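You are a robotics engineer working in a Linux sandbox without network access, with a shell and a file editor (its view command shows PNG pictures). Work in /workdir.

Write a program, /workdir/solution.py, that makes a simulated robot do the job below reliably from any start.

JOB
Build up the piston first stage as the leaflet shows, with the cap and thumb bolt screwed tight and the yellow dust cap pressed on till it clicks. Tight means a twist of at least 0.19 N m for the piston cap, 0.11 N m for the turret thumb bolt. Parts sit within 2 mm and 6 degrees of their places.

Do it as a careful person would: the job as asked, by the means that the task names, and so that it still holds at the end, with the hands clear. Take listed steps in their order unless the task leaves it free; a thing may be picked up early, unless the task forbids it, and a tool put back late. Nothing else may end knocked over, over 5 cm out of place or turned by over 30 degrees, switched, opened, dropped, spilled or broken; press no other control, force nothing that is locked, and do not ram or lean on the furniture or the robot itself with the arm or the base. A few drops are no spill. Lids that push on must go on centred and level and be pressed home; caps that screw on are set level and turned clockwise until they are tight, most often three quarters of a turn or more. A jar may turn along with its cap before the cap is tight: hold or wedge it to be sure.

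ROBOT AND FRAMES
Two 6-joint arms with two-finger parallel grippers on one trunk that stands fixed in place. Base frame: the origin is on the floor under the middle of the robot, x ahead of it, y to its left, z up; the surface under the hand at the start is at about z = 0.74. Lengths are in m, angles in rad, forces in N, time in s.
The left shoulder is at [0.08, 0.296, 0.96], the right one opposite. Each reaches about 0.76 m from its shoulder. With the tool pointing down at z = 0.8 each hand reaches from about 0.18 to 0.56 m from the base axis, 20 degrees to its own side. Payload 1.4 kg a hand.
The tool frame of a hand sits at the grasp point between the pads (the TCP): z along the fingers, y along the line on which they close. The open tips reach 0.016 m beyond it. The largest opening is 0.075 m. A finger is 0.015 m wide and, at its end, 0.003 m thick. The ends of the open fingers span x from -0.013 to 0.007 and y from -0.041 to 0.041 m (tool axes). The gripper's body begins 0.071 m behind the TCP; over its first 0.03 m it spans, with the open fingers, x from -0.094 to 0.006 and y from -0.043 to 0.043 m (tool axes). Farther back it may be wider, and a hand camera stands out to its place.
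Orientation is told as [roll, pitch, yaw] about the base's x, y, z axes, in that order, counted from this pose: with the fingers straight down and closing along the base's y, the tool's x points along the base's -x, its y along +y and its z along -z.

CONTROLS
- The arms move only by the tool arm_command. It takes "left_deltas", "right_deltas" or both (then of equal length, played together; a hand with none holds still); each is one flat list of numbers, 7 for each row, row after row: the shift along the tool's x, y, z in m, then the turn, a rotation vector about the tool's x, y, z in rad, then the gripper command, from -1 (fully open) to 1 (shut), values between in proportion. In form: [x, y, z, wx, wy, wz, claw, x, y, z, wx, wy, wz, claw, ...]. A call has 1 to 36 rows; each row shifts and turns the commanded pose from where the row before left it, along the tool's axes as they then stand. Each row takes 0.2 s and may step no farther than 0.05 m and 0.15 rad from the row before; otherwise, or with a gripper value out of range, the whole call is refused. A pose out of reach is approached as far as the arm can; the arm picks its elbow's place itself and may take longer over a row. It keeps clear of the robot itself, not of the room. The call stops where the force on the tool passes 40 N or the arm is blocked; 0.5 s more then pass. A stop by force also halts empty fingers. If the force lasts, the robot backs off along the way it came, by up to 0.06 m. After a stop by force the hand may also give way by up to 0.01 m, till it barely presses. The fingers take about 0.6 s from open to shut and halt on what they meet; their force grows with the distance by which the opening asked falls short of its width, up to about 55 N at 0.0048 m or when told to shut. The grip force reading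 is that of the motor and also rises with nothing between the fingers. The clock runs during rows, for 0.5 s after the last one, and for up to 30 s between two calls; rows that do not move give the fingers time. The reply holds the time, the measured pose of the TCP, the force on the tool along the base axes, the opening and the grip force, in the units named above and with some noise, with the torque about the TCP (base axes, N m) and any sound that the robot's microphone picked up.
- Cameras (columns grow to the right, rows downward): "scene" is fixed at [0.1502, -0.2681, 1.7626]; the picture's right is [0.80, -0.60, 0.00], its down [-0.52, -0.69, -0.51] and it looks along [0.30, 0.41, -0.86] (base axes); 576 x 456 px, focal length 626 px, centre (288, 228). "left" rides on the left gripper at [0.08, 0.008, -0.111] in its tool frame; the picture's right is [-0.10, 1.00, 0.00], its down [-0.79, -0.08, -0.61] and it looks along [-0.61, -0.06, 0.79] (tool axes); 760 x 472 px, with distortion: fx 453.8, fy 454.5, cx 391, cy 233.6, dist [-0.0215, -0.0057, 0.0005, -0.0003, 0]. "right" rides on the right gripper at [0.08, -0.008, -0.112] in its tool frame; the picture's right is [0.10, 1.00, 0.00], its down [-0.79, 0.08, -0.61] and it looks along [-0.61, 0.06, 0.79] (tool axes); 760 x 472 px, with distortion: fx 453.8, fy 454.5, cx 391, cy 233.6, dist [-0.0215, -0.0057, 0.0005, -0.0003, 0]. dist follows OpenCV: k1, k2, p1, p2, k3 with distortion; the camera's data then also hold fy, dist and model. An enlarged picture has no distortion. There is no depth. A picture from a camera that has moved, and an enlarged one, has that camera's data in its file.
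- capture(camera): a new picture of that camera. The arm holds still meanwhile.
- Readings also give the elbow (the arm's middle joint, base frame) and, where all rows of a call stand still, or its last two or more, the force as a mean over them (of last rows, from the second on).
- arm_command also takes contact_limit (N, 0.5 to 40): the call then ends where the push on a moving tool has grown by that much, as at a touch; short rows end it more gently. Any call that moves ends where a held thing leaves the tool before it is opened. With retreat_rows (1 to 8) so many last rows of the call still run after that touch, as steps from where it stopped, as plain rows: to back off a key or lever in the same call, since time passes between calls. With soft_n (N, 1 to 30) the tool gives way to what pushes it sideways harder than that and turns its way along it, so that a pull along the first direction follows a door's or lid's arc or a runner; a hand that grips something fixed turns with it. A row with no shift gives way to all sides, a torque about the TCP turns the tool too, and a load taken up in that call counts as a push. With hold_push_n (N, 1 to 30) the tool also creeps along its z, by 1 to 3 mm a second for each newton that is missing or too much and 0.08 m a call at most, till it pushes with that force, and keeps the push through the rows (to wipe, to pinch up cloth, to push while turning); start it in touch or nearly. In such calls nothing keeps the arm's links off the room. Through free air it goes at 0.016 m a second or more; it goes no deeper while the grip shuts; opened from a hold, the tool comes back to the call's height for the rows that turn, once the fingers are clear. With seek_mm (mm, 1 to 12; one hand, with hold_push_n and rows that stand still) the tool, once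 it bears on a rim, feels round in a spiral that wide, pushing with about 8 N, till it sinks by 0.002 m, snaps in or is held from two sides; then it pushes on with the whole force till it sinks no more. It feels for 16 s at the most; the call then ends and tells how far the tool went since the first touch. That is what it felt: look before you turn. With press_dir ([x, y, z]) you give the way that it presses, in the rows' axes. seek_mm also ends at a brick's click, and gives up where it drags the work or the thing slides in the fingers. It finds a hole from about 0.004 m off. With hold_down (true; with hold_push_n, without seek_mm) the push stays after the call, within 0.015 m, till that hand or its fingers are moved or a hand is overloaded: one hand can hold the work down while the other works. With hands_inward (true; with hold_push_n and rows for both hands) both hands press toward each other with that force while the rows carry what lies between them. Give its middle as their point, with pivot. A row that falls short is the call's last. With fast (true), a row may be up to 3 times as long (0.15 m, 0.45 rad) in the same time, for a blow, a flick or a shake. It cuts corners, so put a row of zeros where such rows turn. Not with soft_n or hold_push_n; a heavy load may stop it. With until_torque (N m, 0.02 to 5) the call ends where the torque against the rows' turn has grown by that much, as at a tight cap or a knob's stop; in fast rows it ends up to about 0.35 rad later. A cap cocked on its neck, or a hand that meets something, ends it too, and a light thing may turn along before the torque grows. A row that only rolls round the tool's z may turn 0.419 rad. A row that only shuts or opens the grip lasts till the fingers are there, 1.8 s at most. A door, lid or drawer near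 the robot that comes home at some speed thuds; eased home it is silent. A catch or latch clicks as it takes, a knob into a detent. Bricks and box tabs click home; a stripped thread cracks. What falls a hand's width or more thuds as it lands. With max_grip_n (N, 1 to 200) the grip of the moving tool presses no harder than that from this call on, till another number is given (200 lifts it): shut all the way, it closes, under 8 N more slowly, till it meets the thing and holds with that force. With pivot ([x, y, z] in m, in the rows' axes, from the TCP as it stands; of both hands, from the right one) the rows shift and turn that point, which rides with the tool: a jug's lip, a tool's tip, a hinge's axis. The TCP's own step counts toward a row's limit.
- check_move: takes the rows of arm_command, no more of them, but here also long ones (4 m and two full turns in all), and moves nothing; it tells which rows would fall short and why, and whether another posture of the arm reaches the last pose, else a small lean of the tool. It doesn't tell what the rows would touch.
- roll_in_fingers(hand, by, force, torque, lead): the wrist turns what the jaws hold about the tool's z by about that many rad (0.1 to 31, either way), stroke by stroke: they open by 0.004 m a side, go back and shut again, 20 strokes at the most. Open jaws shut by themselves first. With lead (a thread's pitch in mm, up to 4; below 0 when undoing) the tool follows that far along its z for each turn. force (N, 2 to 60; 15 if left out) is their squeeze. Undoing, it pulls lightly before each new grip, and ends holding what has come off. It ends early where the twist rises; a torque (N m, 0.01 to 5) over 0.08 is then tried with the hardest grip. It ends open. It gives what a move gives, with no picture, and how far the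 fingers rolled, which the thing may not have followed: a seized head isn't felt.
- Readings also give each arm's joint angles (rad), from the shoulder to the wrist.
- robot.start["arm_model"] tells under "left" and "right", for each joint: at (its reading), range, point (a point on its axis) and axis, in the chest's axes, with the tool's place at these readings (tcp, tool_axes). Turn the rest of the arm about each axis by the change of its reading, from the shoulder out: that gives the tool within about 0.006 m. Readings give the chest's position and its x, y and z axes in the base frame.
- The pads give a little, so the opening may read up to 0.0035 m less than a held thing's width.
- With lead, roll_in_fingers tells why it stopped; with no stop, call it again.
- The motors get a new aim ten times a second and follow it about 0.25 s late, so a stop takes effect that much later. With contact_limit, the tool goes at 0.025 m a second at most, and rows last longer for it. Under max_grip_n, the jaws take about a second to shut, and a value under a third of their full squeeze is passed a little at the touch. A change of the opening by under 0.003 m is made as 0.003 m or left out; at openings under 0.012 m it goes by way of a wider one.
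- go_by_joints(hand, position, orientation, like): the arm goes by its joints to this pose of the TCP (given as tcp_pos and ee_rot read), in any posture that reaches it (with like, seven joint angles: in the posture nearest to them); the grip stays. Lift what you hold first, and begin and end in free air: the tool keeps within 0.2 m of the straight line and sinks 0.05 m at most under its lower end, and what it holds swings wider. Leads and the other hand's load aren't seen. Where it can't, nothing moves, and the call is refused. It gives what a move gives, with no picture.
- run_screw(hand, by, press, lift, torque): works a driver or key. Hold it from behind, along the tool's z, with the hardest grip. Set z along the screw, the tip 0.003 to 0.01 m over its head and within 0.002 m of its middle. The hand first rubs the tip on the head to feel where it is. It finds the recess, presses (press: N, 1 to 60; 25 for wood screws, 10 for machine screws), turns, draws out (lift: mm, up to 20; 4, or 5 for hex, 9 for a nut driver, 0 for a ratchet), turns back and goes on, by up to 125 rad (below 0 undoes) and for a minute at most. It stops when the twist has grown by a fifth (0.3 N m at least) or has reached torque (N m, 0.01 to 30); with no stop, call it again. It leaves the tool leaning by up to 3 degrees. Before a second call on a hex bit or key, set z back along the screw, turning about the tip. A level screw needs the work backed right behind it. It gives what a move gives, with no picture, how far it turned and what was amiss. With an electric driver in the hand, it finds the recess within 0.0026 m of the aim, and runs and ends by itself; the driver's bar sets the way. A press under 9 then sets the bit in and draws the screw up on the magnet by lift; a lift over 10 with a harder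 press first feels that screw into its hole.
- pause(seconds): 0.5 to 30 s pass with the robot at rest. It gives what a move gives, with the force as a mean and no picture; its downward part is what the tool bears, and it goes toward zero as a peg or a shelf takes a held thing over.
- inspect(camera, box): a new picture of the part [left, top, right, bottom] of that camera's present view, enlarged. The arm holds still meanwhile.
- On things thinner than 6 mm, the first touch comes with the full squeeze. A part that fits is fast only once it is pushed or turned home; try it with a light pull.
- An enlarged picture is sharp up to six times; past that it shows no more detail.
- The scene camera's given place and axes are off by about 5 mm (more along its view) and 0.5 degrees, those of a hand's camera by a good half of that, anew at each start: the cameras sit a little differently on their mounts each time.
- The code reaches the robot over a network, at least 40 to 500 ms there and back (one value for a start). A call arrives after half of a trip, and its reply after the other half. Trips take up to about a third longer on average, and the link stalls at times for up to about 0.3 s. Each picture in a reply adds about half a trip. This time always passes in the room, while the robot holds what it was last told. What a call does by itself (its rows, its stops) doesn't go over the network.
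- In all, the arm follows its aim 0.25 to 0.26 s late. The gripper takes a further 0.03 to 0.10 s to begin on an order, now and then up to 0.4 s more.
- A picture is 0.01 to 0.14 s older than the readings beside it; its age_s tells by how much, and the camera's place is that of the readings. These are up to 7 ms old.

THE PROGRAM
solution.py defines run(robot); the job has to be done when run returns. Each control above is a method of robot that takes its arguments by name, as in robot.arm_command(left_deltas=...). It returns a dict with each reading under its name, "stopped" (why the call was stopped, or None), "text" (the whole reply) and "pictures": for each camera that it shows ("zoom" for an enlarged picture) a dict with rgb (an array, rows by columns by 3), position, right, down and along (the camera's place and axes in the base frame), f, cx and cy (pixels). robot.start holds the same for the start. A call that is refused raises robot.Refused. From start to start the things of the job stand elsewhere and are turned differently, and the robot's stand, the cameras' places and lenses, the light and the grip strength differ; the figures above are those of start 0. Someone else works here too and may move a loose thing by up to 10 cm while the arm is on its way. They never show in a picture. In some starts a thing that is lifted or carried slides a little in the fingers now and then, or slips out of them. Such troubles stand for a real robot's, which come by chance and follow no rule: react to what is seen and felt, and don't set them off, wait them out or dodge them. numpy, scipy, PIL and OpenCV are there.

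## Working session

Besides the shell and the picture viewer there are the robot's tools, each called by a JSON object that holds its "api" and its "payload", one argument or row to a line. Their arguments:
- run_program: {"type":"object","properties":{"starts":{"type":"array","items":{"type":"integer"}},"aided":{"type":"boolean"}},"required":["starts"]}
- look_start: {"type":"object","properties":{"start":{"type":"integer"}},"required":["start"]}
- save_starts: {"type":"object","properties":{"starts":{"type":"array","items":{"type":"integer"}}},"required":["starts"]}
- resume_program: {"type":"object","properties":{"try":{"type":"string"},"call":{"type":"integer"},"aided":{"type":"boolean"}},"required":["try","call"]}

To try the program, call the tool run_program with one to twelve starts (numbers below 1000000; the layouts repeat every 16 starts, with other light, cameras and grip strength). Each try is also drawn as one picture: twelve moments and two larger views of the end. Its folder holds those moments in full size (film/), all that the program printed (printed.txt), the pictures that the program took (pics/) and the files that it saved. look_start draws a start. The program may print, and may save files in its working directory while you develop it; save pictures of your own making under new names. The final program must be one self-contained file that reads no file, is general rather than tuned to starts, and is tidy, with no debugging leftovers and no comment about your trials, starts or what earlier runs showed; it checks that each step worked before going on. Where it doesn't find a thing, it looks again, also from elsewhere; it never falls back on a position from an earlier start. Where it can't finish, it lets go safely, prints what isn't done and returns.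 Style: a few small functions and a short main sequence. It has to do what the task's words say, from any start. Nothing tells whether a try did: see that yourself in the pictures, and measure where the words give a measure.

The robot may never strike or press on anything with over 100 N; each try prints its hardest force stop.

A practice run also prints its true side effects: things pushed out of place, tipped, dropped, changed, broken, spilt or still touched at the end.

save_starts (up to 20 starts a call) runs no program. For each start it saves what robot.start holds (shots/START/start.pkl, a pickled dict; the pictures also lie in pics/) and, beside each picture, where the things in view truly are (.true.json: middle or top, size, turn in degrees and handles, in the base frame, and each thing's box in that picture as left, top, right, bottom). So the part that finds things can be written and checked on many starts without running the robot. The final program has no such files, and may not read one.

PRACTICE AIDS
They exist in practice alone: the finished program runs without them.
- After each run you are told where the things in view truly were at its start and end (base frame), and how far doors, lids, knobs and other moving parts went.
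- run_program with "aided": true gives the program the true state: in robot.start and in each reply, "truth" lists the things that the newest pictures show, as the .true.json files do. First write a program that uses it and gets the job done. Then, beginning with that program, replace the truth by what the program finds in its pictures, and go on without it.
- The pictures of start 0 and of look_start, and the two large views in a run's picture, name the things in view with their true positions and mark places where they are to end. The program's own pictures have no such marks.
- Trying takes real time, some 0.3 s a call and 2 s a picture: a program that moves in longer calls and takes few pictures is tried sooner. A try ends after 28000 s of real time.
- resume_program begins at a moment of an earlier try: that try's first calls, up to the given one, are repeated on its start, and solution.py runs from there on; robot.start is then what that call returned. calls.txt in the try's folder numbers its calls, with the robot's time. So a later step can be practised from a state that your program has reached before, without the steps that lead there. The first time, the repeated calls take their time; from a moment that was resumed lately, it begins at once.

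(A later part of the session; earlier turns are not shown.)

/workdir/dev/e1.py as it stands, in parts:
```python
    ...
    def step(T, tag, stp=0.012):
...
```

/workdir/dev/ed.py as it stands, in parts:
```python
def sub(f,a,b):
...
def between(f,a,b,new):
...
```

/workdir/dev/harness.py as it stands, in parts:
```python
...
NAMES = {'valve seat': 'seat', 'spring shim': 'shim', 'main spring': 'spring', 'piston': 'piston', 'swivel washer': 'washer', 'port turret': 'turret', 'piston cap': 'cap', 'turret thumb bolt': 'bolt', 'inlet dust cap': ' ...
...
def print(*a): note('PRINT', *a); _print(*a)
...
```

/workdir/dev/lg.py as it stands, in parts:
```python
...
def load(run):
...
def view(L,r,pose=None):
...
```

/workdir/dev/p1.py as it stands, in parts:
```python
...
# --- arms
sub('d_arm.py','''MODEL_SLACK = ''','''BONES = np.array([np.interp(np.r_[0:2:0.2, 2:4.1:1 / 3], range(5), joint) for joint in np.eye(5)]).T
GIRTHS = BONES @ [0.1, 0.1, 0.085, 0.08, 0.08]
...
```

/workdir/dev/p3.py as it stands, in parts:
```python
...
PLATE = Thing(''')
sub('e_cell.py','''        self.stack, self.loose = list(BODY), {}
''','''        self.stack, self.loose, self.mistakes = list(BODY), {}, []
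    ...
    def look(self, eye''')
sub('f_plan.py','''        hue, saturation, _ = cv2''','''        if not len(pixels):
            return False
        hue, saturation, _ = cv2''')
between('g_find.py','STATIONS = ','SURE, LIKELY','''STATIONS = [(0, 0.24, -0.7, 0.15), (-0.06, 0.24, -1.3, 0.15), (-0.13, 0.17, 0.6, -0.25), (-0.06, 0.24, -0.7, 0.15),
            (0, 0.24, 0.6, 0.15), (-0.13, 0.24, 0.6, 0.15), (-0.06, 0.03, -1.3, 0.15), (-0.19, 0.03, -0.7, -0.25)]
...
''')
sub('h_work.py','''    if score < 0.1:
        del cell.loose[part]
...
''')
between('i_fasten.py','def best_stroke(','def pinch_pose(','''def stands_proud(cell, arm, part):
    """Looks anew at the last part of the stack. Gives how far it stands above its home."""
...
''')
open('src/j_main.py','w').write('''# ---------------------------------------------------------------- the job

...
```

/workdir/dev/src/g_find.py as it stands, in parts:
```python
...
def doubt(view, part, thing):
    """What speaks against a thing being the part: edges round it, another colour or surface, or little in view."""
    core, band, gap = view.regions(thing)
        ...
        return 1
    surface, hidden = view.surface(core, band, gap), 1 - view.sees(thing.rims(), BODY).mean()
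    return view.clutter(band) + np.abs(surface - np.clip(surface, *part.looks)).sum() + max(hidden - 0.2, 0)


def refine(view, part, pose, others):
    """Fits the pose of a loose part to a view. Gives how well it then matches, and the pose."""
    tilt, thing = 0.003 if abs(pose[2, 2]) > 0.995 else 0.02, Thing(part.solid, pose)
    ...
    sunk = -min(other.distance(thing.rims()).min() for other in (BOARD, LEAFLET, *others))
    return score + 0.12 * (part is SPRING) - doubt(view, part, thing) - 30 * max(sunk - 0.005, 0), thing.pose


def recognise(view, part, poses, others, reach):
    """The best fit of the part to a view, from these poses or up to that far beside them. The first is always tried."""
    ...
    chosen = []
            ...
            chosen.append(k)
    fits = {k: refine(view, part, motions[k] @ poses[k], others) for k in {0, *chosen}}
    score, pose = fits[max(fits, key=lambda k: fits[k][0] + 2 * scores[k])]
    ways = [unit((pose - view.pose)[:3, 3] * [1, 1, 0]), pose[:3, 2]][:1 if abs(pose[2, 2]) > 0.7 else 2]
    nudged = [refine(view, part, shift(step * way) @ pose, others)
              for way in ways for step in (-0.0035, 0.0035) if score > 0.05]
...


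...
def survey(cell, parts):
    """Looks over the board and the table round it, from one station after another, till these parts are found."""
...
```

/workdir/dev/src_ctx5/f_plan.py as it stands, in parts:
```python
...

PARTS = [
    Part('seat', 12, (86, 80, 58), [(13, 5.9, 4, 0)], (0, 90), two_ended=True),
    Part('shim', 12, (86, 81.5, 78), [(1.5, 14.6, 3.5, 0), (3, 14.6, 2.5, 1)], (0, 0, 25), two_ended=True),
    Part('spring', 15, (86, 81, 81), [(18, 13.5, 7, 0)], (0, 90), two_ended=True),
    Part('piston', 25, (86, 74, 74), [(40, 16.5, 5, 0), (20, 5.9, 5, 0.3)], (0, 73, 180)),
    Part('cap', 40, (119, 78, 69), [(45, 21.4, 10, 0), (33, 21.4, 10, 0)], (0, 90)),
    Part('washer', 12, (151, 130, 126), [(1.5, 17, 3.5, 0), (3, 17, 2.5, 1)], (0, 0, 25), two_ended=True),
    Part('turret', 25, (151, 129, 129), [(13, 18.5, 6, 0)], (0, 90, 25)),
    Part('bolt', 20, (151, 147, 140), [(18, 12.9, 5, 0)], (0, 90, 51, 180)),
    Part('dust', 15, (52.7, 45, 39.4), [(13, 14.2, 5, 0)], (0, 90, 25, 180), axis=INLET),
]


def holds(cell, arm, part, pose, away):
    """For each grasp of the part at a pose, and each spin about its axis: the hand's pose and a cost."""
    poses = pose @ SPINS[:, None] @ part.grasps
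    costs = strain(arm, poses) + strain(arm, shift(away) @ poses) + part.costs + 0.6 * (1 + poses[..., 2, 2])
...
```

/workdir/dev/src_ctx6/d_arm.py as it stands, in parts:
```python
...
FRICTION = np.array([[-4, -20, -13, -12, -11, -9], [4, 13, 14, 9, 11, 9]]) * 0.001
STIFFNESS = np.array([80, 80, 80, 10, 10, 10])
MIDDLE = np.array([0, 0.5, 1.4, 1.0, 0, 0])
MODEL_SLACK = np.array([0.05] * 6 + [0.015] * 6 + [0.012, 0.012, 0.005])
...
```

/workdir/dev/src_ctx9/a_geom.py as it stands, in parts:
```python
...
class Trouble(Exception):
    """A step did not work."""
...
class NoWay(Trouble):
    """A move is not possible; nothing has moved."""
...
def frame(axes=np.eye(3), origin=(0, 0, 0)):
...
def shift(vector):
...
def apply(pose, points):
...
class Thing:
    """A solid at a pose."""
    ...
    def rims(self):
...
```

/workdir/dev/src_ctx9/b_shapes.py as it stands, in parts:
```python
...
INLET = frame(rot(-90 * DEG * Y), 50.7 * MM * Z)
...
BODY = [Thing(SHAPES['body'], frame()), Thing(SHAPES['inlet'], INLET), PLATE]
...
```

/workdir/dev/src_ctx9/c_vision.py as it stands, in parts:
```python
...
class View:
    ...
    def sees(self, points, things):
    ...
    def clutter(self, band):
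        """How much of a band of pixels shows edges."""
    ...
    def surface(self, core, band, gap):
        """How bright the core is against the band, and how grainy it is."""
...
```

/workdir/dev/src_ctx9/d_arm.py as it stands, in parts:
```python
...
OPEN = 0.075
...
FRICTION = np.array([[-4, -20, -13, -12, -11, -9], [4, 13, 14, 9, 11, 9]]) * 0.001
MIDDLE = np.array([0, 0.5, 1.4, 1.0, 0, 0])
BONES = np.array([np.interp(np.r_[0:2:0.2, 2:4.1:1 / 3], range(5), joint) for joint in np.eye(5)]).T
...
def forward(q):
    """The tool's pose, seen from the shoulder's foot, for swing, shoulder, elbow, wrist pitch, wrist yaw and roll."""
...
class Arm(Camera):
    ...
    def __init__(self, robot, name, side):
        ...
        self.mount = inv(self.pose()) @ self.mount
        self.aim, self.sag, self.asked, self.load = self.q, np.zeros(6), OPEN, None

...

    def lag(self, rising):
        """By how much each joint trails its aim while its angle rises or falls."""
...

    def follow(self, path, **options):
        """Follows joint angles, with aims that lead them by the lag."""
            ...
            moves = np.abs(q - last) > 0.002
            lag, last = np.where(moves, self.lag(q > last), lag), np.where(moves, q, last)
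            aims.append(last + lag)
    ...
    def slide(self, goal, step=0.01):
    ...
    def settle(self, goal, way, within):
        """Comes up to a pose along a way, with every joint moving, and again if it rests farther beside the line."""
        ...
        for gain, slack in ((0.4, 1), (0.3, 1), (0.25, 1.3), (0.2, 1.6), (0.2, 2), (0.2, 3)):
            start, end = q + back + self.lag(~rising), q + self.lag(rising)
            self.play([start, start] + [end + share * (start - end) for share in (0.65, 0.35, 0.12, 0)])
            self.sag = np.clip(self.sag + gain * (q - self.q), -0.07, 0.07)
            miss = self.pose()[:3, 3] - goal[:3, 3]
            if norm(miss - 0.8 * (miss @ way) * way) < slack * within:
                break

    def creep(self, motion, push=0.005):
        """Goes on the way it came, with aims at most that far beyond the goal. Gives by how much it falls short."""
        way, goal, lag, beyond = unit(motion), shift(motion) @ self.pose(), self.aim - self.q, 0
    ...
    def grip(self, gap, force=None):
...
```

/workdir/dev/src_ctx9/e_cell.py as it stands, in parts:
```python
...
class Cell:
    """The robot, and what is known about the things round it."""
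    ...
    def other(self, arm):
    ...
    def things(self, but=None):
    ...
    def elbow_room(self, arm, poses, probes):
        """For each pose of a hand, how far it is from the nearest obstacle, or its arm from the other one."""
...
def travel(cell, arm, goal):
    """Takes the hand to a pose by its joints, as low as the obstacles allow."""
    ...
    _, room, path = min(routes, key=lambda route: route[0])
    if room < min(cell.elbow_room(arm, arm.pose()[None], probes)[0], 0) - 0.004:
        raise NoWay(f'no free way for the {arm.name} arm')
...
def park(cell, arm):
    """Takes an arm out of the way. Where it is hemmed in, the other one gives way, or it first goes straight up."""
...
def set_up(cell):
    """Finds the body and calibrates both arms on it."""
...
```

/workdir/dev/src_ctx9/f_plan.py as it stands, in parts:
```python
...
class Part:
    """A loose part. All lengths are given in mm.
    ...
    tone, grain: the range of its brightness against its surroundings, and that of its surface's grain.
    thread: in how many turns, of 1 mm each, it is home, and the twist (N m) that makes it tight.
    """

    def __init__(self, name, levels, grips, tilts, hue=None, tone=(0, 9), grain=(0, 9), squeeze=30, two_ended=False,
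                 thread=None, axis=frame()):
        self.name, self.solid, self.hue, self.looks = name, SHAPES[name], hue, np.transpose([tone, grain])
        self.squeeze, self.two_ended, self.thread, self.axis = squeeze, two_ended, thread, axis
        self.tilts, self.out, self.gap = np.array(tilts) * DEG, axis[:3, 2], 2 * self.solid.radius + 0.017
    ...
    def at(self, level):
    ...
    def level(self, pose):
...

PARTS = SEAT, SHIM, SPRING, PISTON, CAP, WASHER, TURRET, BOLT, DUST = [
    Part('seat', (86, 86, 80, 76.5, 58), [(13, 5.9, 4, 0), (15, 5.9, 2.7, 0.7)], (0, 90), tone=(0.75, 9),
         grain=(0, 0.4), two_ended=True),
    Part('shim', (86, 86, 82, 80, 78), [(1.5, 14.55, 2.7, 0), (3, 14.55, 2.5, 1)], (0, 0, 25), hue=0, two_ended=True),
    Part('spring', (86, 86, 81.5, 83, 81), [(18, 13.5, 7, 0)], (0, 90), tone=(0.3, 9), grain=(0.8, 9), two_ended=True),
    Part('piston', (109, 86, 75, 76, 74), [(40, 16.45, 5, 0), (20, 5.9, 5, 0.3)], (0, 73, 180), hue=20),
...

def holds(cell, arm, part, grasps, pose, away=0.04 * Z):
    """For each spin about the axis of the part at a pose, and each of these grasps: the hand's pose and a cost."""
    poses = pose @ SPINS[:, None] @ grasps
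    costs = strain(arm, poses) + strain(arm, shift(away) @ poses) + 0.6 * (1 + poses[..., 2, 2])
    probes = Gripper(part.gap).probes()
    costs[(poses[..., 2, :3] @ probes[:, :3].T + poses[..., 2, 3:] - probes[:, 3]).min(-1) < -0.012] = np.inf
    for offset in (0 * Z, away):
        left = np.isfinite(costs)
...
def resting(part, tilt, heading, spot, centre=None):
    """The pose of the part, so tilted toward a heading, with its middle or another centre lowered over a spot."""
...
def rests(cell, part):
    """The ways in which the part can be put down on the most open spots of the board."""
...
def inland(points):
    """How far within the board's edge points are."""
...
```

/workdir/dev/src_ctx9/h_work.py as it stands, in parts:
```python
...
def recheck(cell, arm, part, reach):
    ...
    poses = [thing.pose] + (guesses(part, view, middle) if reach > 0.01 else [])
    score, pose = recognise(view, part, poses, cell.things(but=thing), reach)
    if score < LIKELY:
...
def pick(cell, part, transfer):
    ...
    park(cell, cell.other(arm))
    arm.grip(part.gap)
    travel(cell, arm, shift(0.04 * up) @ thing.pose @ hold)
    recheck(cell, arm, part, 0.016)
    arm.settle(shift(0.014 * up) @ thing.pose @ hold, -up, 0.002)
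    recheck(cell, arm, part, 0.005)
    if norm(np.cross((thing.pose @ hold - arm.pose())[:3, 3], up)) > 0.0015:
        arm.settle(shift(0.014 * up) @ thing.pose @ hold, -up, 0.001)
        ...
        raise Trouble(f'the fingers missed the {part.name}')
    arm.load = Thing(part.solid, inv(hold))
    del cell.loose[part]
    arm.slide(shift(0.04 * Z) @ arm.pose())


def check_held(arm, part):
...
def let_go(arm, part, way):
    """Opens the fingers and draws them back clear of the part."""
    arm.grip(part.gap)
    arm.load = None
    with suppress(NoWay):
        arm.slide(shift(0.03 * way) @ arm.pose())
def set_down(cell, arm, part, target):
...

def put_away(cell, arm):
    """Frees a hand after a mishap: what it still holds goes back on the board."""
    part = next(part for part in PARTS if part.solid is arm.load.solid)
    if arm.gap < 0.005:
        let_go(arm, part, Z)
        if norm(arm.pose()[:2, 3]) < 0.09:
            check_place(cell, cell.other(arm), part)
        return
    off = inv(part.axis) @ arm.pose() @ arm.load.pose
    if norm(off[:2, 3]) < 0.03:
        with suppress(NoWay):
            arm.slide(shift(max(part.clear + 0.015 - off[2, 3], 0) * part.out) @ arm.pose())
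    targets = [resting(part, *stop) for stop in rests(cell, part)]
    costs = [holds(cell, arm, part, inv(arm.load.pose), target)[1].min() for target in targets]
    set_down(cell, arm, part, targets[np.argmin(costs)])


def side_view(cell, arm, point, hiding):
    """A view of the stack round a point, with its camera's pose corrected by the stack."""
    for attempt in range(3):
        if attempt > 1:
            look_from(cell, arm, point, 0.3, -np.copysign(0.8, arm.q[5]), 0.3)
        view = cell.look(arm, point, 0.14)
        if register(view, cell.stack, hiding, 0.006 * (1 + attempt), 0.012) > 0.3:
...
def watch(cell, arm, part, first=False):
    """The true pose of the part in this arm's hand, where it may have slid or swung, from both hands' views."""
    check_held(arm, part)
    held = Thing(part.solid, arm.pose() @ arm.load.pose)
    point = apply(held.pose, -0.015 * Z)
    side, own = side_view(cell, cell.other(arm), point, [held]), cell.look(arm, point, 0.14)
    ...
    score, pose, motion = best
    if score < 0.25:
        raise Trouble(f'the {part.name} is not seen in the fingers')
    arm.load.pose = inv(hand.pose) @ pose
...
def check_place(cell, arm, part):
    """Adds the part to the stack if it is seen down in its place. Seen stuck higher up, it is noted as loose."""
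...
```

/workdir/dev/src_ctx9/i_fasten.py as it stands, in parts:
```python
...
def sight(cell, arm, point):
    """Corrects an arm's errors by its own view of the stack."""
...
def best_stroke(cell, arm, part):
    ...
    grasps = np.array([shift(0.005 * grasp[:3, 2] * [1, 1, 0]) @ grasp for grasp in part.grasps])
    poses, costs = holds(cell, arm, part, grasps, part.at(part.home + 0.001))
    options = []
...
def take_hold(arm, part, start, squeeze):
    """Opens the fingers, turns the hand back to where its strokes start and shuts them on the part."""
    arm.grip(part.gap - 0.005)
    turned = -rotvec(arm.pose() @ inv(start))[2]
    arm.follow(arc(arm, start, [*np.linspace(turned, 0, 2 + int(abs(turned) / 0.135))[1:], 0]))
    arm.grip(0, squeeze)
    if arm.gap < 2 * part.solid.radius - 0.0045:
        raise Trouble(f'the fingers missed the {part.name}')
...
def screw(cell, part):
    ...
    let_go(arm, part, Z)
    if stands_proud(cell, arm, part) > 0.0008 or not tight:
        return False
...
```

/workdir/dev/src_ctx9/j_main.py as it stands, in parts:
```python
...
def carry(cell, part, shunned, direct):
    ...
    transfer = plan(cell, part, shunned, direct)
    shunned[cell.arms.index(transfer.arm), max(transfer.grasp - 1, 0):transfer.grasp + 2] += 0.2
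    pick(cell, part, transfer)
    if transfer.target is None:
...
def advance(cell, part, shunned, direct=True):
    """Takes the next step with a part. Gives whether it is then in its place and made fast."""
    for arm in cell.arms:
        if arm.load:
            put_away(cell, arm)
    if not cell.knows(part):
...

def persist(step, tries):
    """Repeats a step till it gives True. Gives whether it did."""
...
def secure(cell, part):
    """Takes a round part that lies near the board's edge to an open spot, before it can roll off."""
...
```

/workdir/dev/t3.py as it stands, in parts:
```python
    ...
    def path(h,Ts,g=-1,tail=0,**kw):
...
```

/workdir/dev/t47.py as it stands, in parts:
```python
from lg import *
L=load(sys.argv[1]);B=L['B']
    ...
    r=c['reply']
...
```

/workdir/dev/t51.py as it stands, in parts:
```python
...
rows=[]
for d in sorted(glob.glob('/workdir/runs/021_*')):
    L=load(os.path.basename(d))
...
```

View /workdir/m.png

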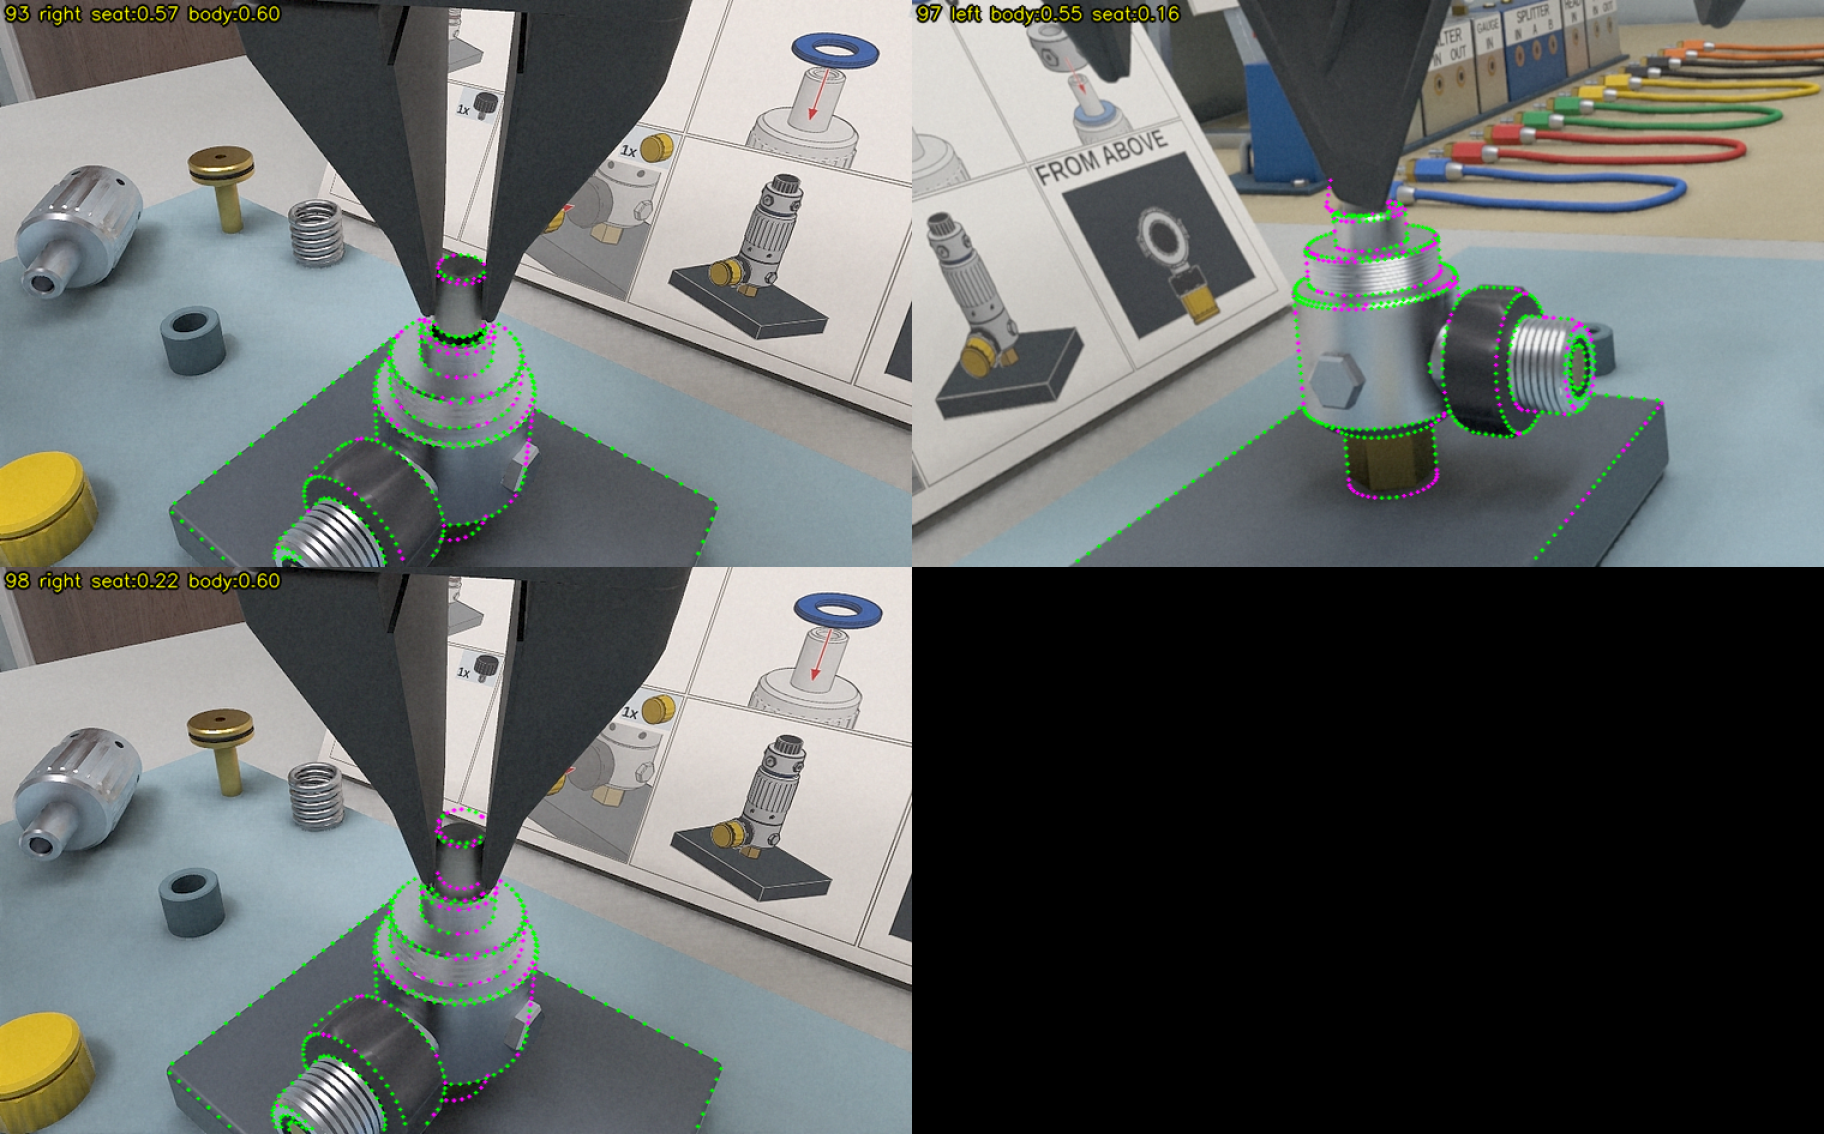

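```bash
cd /workdir/dev && cat > t54.py <<'EOF'
from lg import *
for d in sorted(glob.glob('/workdir/runs/0[12]*')):
    try: L=pickle.load(open(d+'/log.pkl','rb'))
    except Exception: continue
    t0={};g={}
    for c in L['calls']:
        r=c['reply']
        if 'left_tcp_pos' not in r: continue
        for h in('left','right'):
            D=c['kw'].get(h+'_deltas')
            if D and c['kw'].get('max_grip_n') and D[-1]>0.9: t0[h]=(r['time_s'],r[h+'_tcp_pos'][2],r[h+'_grip_width'],c['kw']['max_grip_n'])
            if D and 'left the tool' in (r['stopped'] or '') and h in t0:
                print(os.path.basename(d),c['n'],'after %.0fs'%(r['time_s']-t0[h][0]),'rise %.0f'%((r[h+'_tcp_pos'][2]-t0[h][1])*1000),'w %.0f'%(t0[h][2]*1000),'N',t0[h][3],r['stopped'][11:18],len(D)//7)
EOF
python3 t54.py | grep -v "w 4[12] N 1[0-9] \|N 200" | head -40
```

```text
016_start24 107 after 2s rise 4 w 39 N 20 row 6 ( 22
017_start37 326 after 3s rise 3 w 42 N 20 row 9 ( 9
017_start37 333 after 3s rise 4 w 42 N 28 row 9 ( 9
017_start37 341 after 4s rise 3 w 42 N 40 row 5 ( 8
017_start43 806 after 2s rise 4 w 37 N 16 row 5 ( 6
017_start45 356 after 4s rise 7 w 42 N 20 row 6 ( 8
017_start45 363 after 5s rise 9 w 42 N 28 row 6 ( 8
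017_start45 369 after 4s rise 11 w 42 N 40 row 8 ( 8
020_start48 398 after 2s rise 6 w 42 N 26 row 7 ( 16
020_start48 410 after 4s rise 10 w 42 N 26 row 12  16
020_start49 443 after 5s rise 2 w 42 N 26 row 18  25
020_start49 451 after 5s rise 2 w 42 N 26 row 13  25
020_start49 463 after 6s rise 3 w 42 N 26 row 19  25
020_start49 479 after 4s rise 1 w 42 N 26 row 15  25
020_start49 491 after 4s rise -1 w 42 N 26 row 17  25
020_start49 507 after 6s rise 2 w 42 N 26 row 21  25
020_start49 515 after 4s rise 1 w 42 N 26 row 10  25
020_start49 535 after 6s rise 1 w 42 N 26 row 21  25
020_start49 547 after 4s rise 2 w 42 N 26 row 12  25
020_start50 244 after 4s rise 157 w 32 N 30 row 5 ( 31
020_start50 398 after 5s rise 6 w 42 N 26 row 13  25
020_start50 406 after 5s rise 6 w 42 N 26 row 15  25
020_start50 414 after 4s rise 4 w 42 N 26 row 11  25
020_start50 422 after 5s rise 5 w 42 N 26 row 17  25
020_start50 430 after 4s rise 4 w 42 N 26 row 11  26
020_start50 438 after 4s rise 5 w 42 N 26 row 10  25
020_start50 446 after 4s rise 5 w 42 N 26 row 9 ( 25
020_start50 454 after 5s rise 5 w 42 N 26 row 17  25
020_start50 462 after 4s rise 5 w 42 N 26 row 13  25
020_start50 470 after 5s rise 6 w 42 N 26 row 11  25
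020_start50 478 after 5s rise 5 w 42 N 26 row 16  25
020_start50 486 after 5s rise 7 w 42 N 26 row 12  25
020_start50 494 after 5s rise 5 w 42 N 26 row 18  25
020_start50 502 after 5s rise 7 w 42 N 26 row 13  25
020_start50 510 after 4s rise 6 w 42 N 26 row 11  25
020_start50 518 after 4s rise 3 w 42 N 26 row 17  25
020_start50 526 after 4s rise 4 w 42 N 26 row 11  25
020_start50 534 after 4s rise 6 w 42 N 26 row 12  25
020_start50 542 after 5s rise 4 w 42 N 26 row 16  25
020_start50 550 after 3s rise 3 w 42 N 26 row 11  25
```

```bash
cd /workdir/dev && python3 t54.py | awk '{split($6,a," "); if ($6>20) print}' | head -30
```

```text
020_start50 244 after 4s rise 157 w 32 N 30 row 5 ( 31
020_start51 218 after 2s rise 42 w 26 N 30 row 5 ( 5
020_start51 508 after 2s rise 45 w 36 N 30 row 5 ( 5
020_start51 532 after 4s rise 254 w 36 N 30 row 8 ( 21
021_start68 455 after 4s rise 174 w 37 N 30 row 5 ( 22
021_start74 71 after 30s rise 36 w 41 N 45 row 4 ( 6
021_start74 572 after 8s rise 78 w 28 N 20 row 25  32
021_start76 61 after 4s rise 161 w 11 N 30 row 6 ( 24
021_start78 197 after 5s rise 175 w 32 N 30 row 7 ( 15
021_start78 225 after 2s rise 35 w 32 N 30 row 5 ( 5
```

```bash
cd /workdir/dev && python3 - <<'EOF'
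from lg import *
# how parts move after each set_down in run 021
for d in sorted(glob.glob('/workdir/runs/021_*')):
    L=load(os.path.basename(d))
    for s in L['notes']:
        if '] set_down' in s:
            n=int(s[1:].split()[0]);name=s.split()[-1];tr=[]
            for c in L['calls'][n-4:n+8]:
                for t in c['reply'].get('truth',[]) or []:
                    if NAMES.get(t['name'])==name and 'left_tcp_pos' in c['reply']: tr.append((c['n']-n,np.round((np.array(t['centre'])-L['B'])*1000).astype(int),t.get('tilt')))
            keep=[x for x in tr if x[0] in(-2,-1,0)]+tr[-1:]
            print(d[-2:],n,name,' '.join('%d:%s/%s'%(a,str(b).replace(' ',',').replace(',,',',').replace(',,',','),c) for a,b,c in keep))
EOF
python3 t47.py 021_start78 680 690
```

```text
64 61 cap -2:[-19,228,21]/91 -1:[-17,228,21]/90 0:[-17,228,21]/90 8:[-17,228,21]/90
65 67 cap -2:[-35,231,25]/92 -1:[-37,234,21]/90 0:[-37,234,21]/90 8:[-37,234,21]/90
65 627 dust -2:[,55,212,20]/88 -1:[,49,213,15]/90 0:[,49,213,15]/90 8:[,49,213,15]/90
66 173 piston -2:[-117,-189,18]/95 -1:[-121,-185,12]/73 0:[-121,-185,12]/73 7:[-121,-185,12]/73
68 76 cap -2:[-116,18,22]/91 -1:[-115,18,21]/90 0:[-115,18,21]/90 8:[-115,18,21]/90
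69 69 cap -2:[,45,207,23]/90 -1:[,44,206,21]/90 0:[,44,206,21]/90 8:[,44,206,21]/90
69 604 dust -2:[,51,-213,16]/91 -1:[,54,-213,15]/90 0:[,54,-213,15]/90 8:[,54,-213,15]/90
70 94 cap -2:[-114,49,29]/90 -1:[-113,49,21]/90 0:[-113,49,21]/90 8:[-113,49,21]/90
72 70 cap -2:[,9,233,22]/91 -1:[,9,233,21]/90 0:[,9,233,21]/90 7:[,9,233,21]/90
72 107 seat -2:[,46,-210,8]/1 -1:[,46,-210,8]/0 0:[,46,-210,8]/0 8:[,46,-210,8]/0
72 612 dust -2:[,54,213,14]/90 -1:[,46,213,15]/90 0:[,45,213,14]/90 8:[,46,212,53]/90
74 94 cap -2:[-52,238,22]/87 -1:[-52,237,21]/90 0:[-52,237,21]/90 7:[-52,237,21]/90
74 597 dust -2:[,-49,-211,15]/90 -1:[,-45,-212,15]/90 0:[,-45,-212,15]/90 8:[,-45,-212,15]/90
76 86 seat -2:[,-54,-209,7]/91 -1:[,-53,-209,6]/90 0:[,-53,-209,6]/90 8:[,-53,-209,6]/90
76 581 dust -2:[,50,209,14]/0 -1:[,50,209,10]/0 0:[,50,209,10]/0 7:[,50,209,10]/0
76 602 dust -2:[,46,213,18]/91 -1:[,50,213,15]/90 0:[,50,213,15]/90 8:[,48,213,14]/90
77 75 cap -2:[-55,245,21]/90 -1:[-56,245,21]/90 0:[-56,245,21]/90 8:[-56,245,21]/90
77 652 dust -2:[,-46,-215,18]/93 -1:[,-49,-215,15]/90 0:[,-49,-215,15]/90 8:[,-49,-215,15]/90
78 685 dust -2:[,45,211,14]/90 -1:[,45,211,15]/90 0:[,45,211,15]/90 6:[,55,138,15]/90
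78 710 dust -2:[,47,210,17]/91 -1:[,47,210,15]/90 0:[,47,210,15]/90 8:[,50,209,54]/90
680 1282.1 r 5 [ 45. 195.  13.] z [ 0.38  0.41 -0.83] x [-0.59 -0.58 -0.56] F [-0.7, -0.4, 2.3] gap 27.7 
681 1283.0 r 1 [ 45. 195.  12.] z [ 0.38  0.41 -0.83] x [-0.59 -0.58 -0.56] F [-1.2, -1.3, 3.8] gap 27.7 
682 1284.0 r 1 [ 45. 195.  12.] z [ 0.38  0.41 -0.83] x [-0.59 -0.58 -0.56] F [-1.8, -1.8, 4.5] gap 27.7 
683 1284.9 r 1 [ 45. 195.  12.] z [ 0.38  0.42 -0.83] x [-0.59 -0.58 -0.56] F [-1.6, -1.2, 4.6] gap 27.7 
684 1286.0 r 1 [ 44. 194.   9.] z [ 0.37  0.41 -0.83] x [-0.59 -0.59 -0.56] F [-3.3, -1.6, 5.2] gap 45.6 
685 1287.5 r 4 [ 47. 195.  42.] z [ 0.38  0.42 -0.83] x [-0.59 -0.58 -0.56] F [-0.1, 1.0, -0.8] gap 45.8 
686 1293.1 r 23 [-114. -318.  282.] z [ 0.18 -0.09 -0.98] x [-0.88  0.42 -0.2 ] F [0.5, 0.5, 0.9] gap 45.8 
687 1294.0 r 0 [-114. -319.  281.] z [ 0.18 -0.09 -0.98] x [-0.88  0.42 -0.2 ] F [0.4, 0.3, 1.3] gap 45.8 
688 1295.5 l 1 [-113.  481.  279.] z [ 0.17  0.08 -0.98] x [-0.88 -0.43 -0.19] F [0.3, -0.1, -0.1] gap 45.4 
689 1299.2 l 14 [ 50. 207.  71.] z [ 0.03  0.03 -1.  ] x [-0.72 -0.69 -0.05] F [-0.1, 0.9, -0.5] gap 45.4 
```

```bash
cd /workdir/dev && python3 - <<'EOF'
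from ed import *
# --- load model, settle guard
sub('d_arm.py',"MIDDLE = np.array([0, 0.5,","STIFFNESS = np.array([80, 80, 80, 10, 10, 10])\nMIDDLE = np.array([0, 0.5,")
sub('d_arm.py',"self.aim, self.sag, self.asked, self.load = self.q, np.zeros(6), OPEN, None","self.aim, self.sag, self.asked, self.part, self.load = self.q, np.zeros(6), OPEN, None, None")
between('d_arm.py','    def lag(','    def follow(','''    def lag(self, q, rising):
        """By how much each joint trails its aim at these angles, while it rises or falls and bears the load."""
        lag = np.where(rising, FRICTION[1], FRICTION[0]) + self.sag
        if self.part:
            centre = apply(self.load.pose, self.part.bulk)
            heights = np.array([apply(forward(q + step), centre)[2] for step in 0.001 * np.eye(7, 6)])
            lag += self.part.weight * (heights[:6] - heights[6]) / 0.001 / STIFFNESS
        return lag

''')
sub('d_arm.py',"self.lag(q > last)","self.lag(q, q > last)")
sub('d_arm.py',"q + back + self.lag(~rising), q + self.lag(rising)","q + back + self.lag(q, ~rising), q + self.lag(q, rising)")
sub('d_arm.py','''            self.sag = np.clip(self.sag + gain * (q - self.q), -0.07, 0.07)
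            miss = self.pose()[:3, 3] - goal[:3, 3]
''','''            miss = self.pose()[:3, 3] - goal[:3, 3]
            if norm(miss) > 0.018:
                self.sag = np.zeros(6)
                raise Trouble(f'the {self.name} hand is held up')
            self.sag = np.clip(self.sag + gain * (q - self.q), -0.04, 0.04)
''')
# --- travel
sub('e_cell.py',"    if room < min(cell.elbow_room(arm, arm.pose()[None], probes)[0], 0) - 0.004:","    if room < min(*cell.elbow_room(arm, np.array([arm.pose(), goal]), probes), 0.002) - 0.002:")
# --- parts
sub('f_plan.py','''    thread: in how many''','''    squeeze, weight: the force (N) with which it is held, and that with which it pulls the hand down.
    thread: in how many''')
sub('f_plan.py','''squeeze=30, two_ended=False,
                 thread=None, axis=frame()):''','''squeeze=30, weight=0,
                 two_ended=False, thread=None, axis=frame()):''')
sub('f_plan.py',"self.squeeze, self.two_ended, self.thread, self.axis = squeeze, two_ended, thread, axis","self.squeeze, self.weight, self.two_ended, self.thread, self.axis = squeeze, weight, two_ended, thread, axis")
between('f_plan.py',"PARTS = SEAT","\n\n\ndef holds",'''PARTS = [
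    Part('seat', (86, 86, 80, 76.5, 58), [(13, 5.9, 4, 0), (15, 5.9, 2.7, 0.7)], (0, 90), tone=(0.75, 9),
         grain=(0, 0.4), two_ended=True),
    Part('shim', (86, 86, 82, 80, 78), [(1.5, 14.55, 2.7, 0)], (0, 0, 25), hue=0, two_ended=True),
    Part('spring', (86, 86, 81.5, 83, 81), [(18, 13.5, 7, 0)], (0, 90), tone=(0.3, 9), grain=(0.8, 9), two_ended=True),
    Part('piston', (109, 86, 75, 76, 74), [(40, 16.45, 5, 0), (20, 5.9, 5, 0.3)], (0, 73, 180), hue=20, weight=0.6),
    Part('cap', (119, 119, 76, 75, 68.2), [(45, 21.4, 10, 0), (33, 21.4, 10, 0)], (0, 90), tone=(0.3, 9),
         grain=(0.13, 9), squeeze=45, weight=2.3, thread=(3.9, 0.19)),
    Part('washer', (150.3, 150.3, 132, 127.3, 125.3), [(1.5, 16.85, 2.7, 0)], (0, 0, 25), hue=110, two_ended=True),
    Part('turret', (150.3, 150.3, 129.5, 130.3, 128.3), [(13, 18.9, 6, 0)], (0, 90, 25), tone=(0.45, 9),
         grain=(0, 0.45), weight=1.6),
    Part('bolt', (150.3, 150.3, 144, 146.5, 138.3), [(19.5, 12.55, 4, 0)], (0, 90, 51, 180), tone=(0, 0.55),
         grain=(0, 0.6), weight=0.4, thread=(5.9, 0.11)),
    Part('dust', (52.7, 52.7, 42, 45.5, 38.8), [(13, 14.2, 5, 0)], (0, 90, 25, 180), hue=24, squeeze=20, axis=INLET),
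]
SEAT, SPRING, CAP, DUST = (part for part in PARTS if part.name in ('seat', 'spring', 'cap', 'dust'))''')
sub('f_plan.py','''    """For each spin about the axis of the part at a pose, and each of these grasps: the hand's pose and a cost."""''','''    """For each spin about the axis of the part at a pose, and each of these grasps: the hand's pose and a cost.

    The hand comes down to that far away from the pose, and from there straight up to it.
    """''')
sub('f_plan.py',"    for offset in (0 * Z, away):","    for offset in (0 * Z, away, away + 0.02 * Z, away + 0.04 * Z)[:2 if away[2] > 0.01 else 4]:")
# --- recognise
sub('g_find.py','''    """What speaks against a thing being the part: edges round it, another colour or surface, or little in view."""''','''    """What speaks against a thing being the part: edges round it, or another colour or surface."""''')
sub('g_find.py','''    surface, hidden = view.surface(core, band, gap), 1 - view.sees(thing.rims(), BODY).mean()
    return view.clutter(band) + np.abs(surface - np.clip(surface, *part.looks)).sum() + max(hidden - 0.2, 0)


def refine(view, part, pose, others):
    """Fits the pose of a loose part to a view. Gives how well it then matches, and the pose."""''','''    surface = view.surface(core, band, gap)
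    return view.clutter(band) + np.abs(surface - np.clip(surface, *part.looks)).sum()


def in_view(view, thing):
    return view.sees(thing.rims(), BODY).mean()


def refine(view, part, pose, others, share):
    """Fits the pose of a loose part to a view that should show that share of it. Gives a score and the pose."""''')
sub('g_find.py',"    return score + 0.12 * (part is SPRING) - doubt(view, part, thing) - 30 * max(sunk - 0.005, 0), thing.pose",
"    score -= doubt(view, part, thing) + max(share - in_view(view, thing), 0) + 30 * max(sunk - 0.005, 0)\n    return score + 0.12 * (part is SPRING), thing.pose")
sub('g_find.py',"def recognise(view, part, poses, others, reach):","def recognise(view, part, poses, others, reach, share=0.8):")
sub('g_find.py',"motions[k] @ poses[k], others) for","motions[k] @ poses[k], others, share) for")
sub('g_find.py',"shift(step * way) @ pose, others)","shift(step * way) @ pose, others, share)")
sub('h_work.py',"cell.things(but=thing), reach)","cell.things(but=thing), reach, min(in_view(view, thing), 0.8))")
# --- work
sub('h_work.py',"    arm.load = Thing(part.solid, inv(hold))\n","    arm.part, arm.load = part, Thing(part.solid, inv(hold))\n")
sub('h_work.py',"    arm.slide(shift(0.04 * Z) @ arm.pose())\n","    arm.slide(shift(0.04 * Z) @ arm.pose())\n    check_held(arm, part)\n")
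sub('h_work.py',"    arm.load = None\n","    arm.part = arm.load = None\n")
between('h_work.py','def put_away(','def side_view(','''def put_away(cell, arm):
    """Frees a hand after a mishap: what it still holds goes back on the board, nearby if that can be done."""
    part, pose = arm.part, arm.pose() @ arm.load.pose
    if arm.gap < 0.005:
        let_go(arm, part, Z)
        if norm(pose[:2, 3]) < 0.08:
            check_place(cell, cell.other(arm), part)
        return
    with suppress(NoWay):
        if norm((inv(part.axis) @ pose)[:2, 3]) < 0.03:
            arm.slide(shift(max(part.clear + 0.015 - part.level(pose), 0) * part.out) @ arm.pose())
    with suppress(NoWay):
        park(cell, cell.other(arm))
    targets = [resting(part, *stop) for stop in rests(cell, part)]
    costs = [holds(cell, arm, part, inv(arm.load.pose), target)[1].min() + 2 * norm((target - pose)[:2, 3])
             for target in targets]
    for k in np.argsort(costs)[:8]:
        with suppress(NoWay):
            return set_down(cell, arm, part, targets[k])
    raise NoWay(f'the {part.name} cannot be put down')


''')
sub('h_work.py','''    if score < 0.25:
        raise''','''    if part is SEAT and score < 0.35 and part.level(held.pose) < part.entry - 0.002:
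        return held.pose
    if score < 0.25:
        raise''')
sub('h_work.py','''    """The true pose of the part in this arm's hand, where it may have slid or swung, from both hands' views."""''','''    """The true pose of the part in this arm's hand, where it may have slid or swung, from both hands' views.

    Once the seat is in the bore too little of it may show, and then the arm's readings tell its pose.
    """''')
# --- screwing
sub('i_fasten.py',"part.at(part.home + 0.001))","part.at(part.home + 0.001), 0.05 * Z)")
sub('i_fasten.py','''    arm.grip(part.gap - 0.005)
    travel(cell, arm, shift(0.04 * Z) @ start)
    sight(cell, arm, pose[:3, 3])
    with suppress(Trouble):
        arm.slide(start)''','''    arm.grip(part.gap)
    travel(cell, arm, shift(0.05 * Z) @ start)
    sight(cell, arm, pose[:3, 3])
    with suppress(Trouble):
        arm.settle(shift(0.04 * Z) @ start, -Z, 0.003)
        arm.slide(start)''')
sub('i_fasten.py',"> 0.0008 or not tight","> 0.0012 or not tight")
# --- main
sub('j_main.py',"    shunned[cell.arms.index(transfer.arm), max(transfer.grasp - 1, 0):transfer.grasp + 2] += 0.2\n",
"    alike = part.grasps[:, :3, 2] @ part.grasps[transfer.grasp, :3, 2] > 0.93\n    shunned[cell.arms.index(transfer.arm), alike] += 0.2\n")
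sub('j_main.py',"        if arm.load:\n            put_away","        if arm.part:\n            put_away")
between('j_main.py','def persist(',None,'''def secure(cell, part, shunned):
    """Takes a step to get a lying part away from the board's edge. Gives whether it can no longer roll off."""
    thing = cell.loose.get(part)
    if thing and (abs(thing.pose[2, 2]) > 0.9 or inland(apply(thing.pose, part.middle)) > 0.033):
        return True
    return advance(cell, part, shunned, direct=False)


def withdraw(cell, arm):
    """Puts down what a hand may still hold and takes it out of the way."""
    if arm.part:
        put_away(cell, arm)
    park(cell, arm)
    return True


def persist(tries, step, *arguments):
    """Repeats a step till it gives True. Gives whether it did."""
    for _ in range(tries):
        try:
            if step(*arguments):
                return True
        except Trouble as trouble:
            print(f'trying again: {trouble}')
    return False


def run(robot):
    cell, left = Cell(robot), list(PARTS)
    shunned = {part: np.zeros((2, len(part.grasps))) for part in PARTS}
    try:
        set_up(cell)
        survey(cell, PARTS)
        with suppress(Lost):
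            persist(6, secure, cell, CAP, shunned[CAP].copy())
        while left and persist(14, advance, cell, left[0], shunned[left[0]]):
            left.pop(0)
    except (Trouble, Lost) as trouble:
        print(trouble)
    for arm in cell.arms:
        persist(3, withdraw, cell, arm)
    print(f'not done: {", ".join(part.name for part in left)}' if left else 'all parts are mounted')
''')
EOF
cat mock.py; cat lint.py
```

```text
# kinematic mock: checks code paths and plans for all layouts, without pictures
import sys;sys.path.insert(0,'/workdir/dev')
from lib import *
import lib
exec(open('/workdir/dev/fake.py').read())
class Mock:
    class Refused(Exception): pass
    def __init__(s,cell): s.cell=cell;s.t=0;s.cmd={a.name:a.foot@forward(a.q) for a in cell.arms};s.gap={a.name:OPEN for a in cell.arms};s.width=0;s.turned=0;s.need=99
    def reply(s,stopped=None):
        r=dict(stopped=stopped,text='snap')
        for a in s.cell.arms:
            p=a.foot@forward(backward(inv(a.foot)@s.cmd[a.name]));r[a.name+'_tcp_pos']=p[:3,3];r[a.name+'_ee_rot']=Rotation.from_matrix(p[:3,:3]@DOWN).as_euler('xyz');r[a.name+'_grip_width']=s.gap[a.name];r[a.name+'_wrist_torque']=[0,0,.5*(s.turned>s.need and s.gap[a.name]==s.width)]
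        return r
    def arm_command(s,until_torque=None,max_grip_n=None,**k):
        (n,d),=k.items();n=n[:-7];d=np.reshape(d,(-1,7));s.t+=.2*len(d)+.8
        assert norm(d[:,:3],axis=1).max()<=.05 and norm(d[:,3:6],axis=1).max()<=.15
        for r in d: s.cmd[n]=s.cmd[n]@frame(rot(r[3:6]),r[:3])
        g=(1-d[-1,6])/2*OPEN;s.gap[n]=g if g>0 else s.width
        if g==0 and not any(a.load for a in s.cell.arms): s.turned+=norm(d[:,3:6],axis=1).sum()
        return s.reply()
    def go_by_joints(s,hand,position,orientation):
        s.cmd[hand]=frame(Rotation.from_euler('xyz',orientation).as_matrix()@DOWN,position);return s.reply()
lib.FRICTION*=0
lib.recheck=lambda *a:None;lib.sight=lambda *a:None
lib.watch=lambda cell,arm,part,first=False:arm.pose()@arm.load.pose
lib.seen_at_place=lambda cell,arm,part:part.home+(max(cell.arms[0].robot.need-cell.arms[0].robot.turned,0)/6283 if part.thread else 0)
lib.side_view=lambda *a:type('V',(),dict(regions=lambda s,t:(),surface=lambda s:[1]))()
_bs=lib.turn_home
def th(arm,part,start,stroke,level):
    arm.robot.width=2*part.solid.radius;OUT.append('[%s lean %.0f stroke %.0f]'%(arm.name[0],np.degrees(np.arccos(-start[2,2])),np.degrees(stroke)));return _bs(arm,part,start,stroke,level)
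lib.turn_home=th
def nosurvey(cell,parts): raise RuntimeError('survey '+parts[0].name)
lib.survey=nosurvey
_plan=lib.plan
def plan2(cell,part,*a):
    tr=_plan(cell,part,*a);R=cell.arms[0].robot;R.width=part.widths[tr.grasp];R.turned=0;R.need=part.thread[0]*6.283 if part.thread else 99;g=part.grasps[tr.grasp]
    OUT.append('%s:%s%.0f/%.1f%s'%(part.name[:3],tr.arm.name[0],np.arctan2(-g[0,2],-g[2,2])/DEG,tr.cost,'' if tr.target is None else '>'));return tr
lib.plan=plan2;lib.print=lambda *a:OUT.append(str(a)[16:46])
def go(s):
    global OUT;OUT=[];pass
    cell,B=fake_cell(s);R=Mock(cell)
    for a in cell.arms: a.robot=R
    try:
        lib.secure(cell,CAP)
        for p in PARTS:
            try: lib.mount(cell,p)
            except RuntimeError as e: OUT.append(str(e));cell.stack.append(Thing(p.solid,p.at(p.home)))
        lib.withdraw(cell)
    except Exception as e:
        import traceback;OUT.append(traceback.format_exc()[-70:])
    return '%d %.0fs '%(s,R.t)+' '.join(OUT)
if __name__=='__main__':
    from multiprocessing import Pool
    for l in Pool(2).imap(go,[int(a) for a in sys.argv[1:]] or range(16)): print(l)
import ast,sys,builtins,symtable,collections
src=open('/workdir/solution.py').read();top=symtable.symtable(src,'s','exec')
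G={s.get_name() for s in top.get_symbols() if s.is_assigned() or s.is_imported() or s.is_namespace()}|set(dir(builtins));used=set()
def walk(t):
    for s in t.get_symbols():
        if s.is_referenced() and (s.is_global() or t is top):
            used.add(s.get_name())
            if s.get_name() not in G: print('undefined',s.get_name(),'in',t.get_name())
        if t.get_type()=='function' and s.is_local() and not s.is_referenced() and not s.get_name().startswith(('_','.')) and s.get_name()!='self' and not any(s.get_name() in [x.get_name() for x in c.get_symbols()] for c in t.get_children()): print('unused',s.get_name(),'in',t.get_name())
    for c in t.get_children(): walk(c)
walk(top)
print('unused globals',sorted(G-used-set(dir(builtins))))
if 'dev harness' not in src: print('long',[(i+1,len(l)) for i,l in enumerate(src.split('\n')) if len(l)>120])
```

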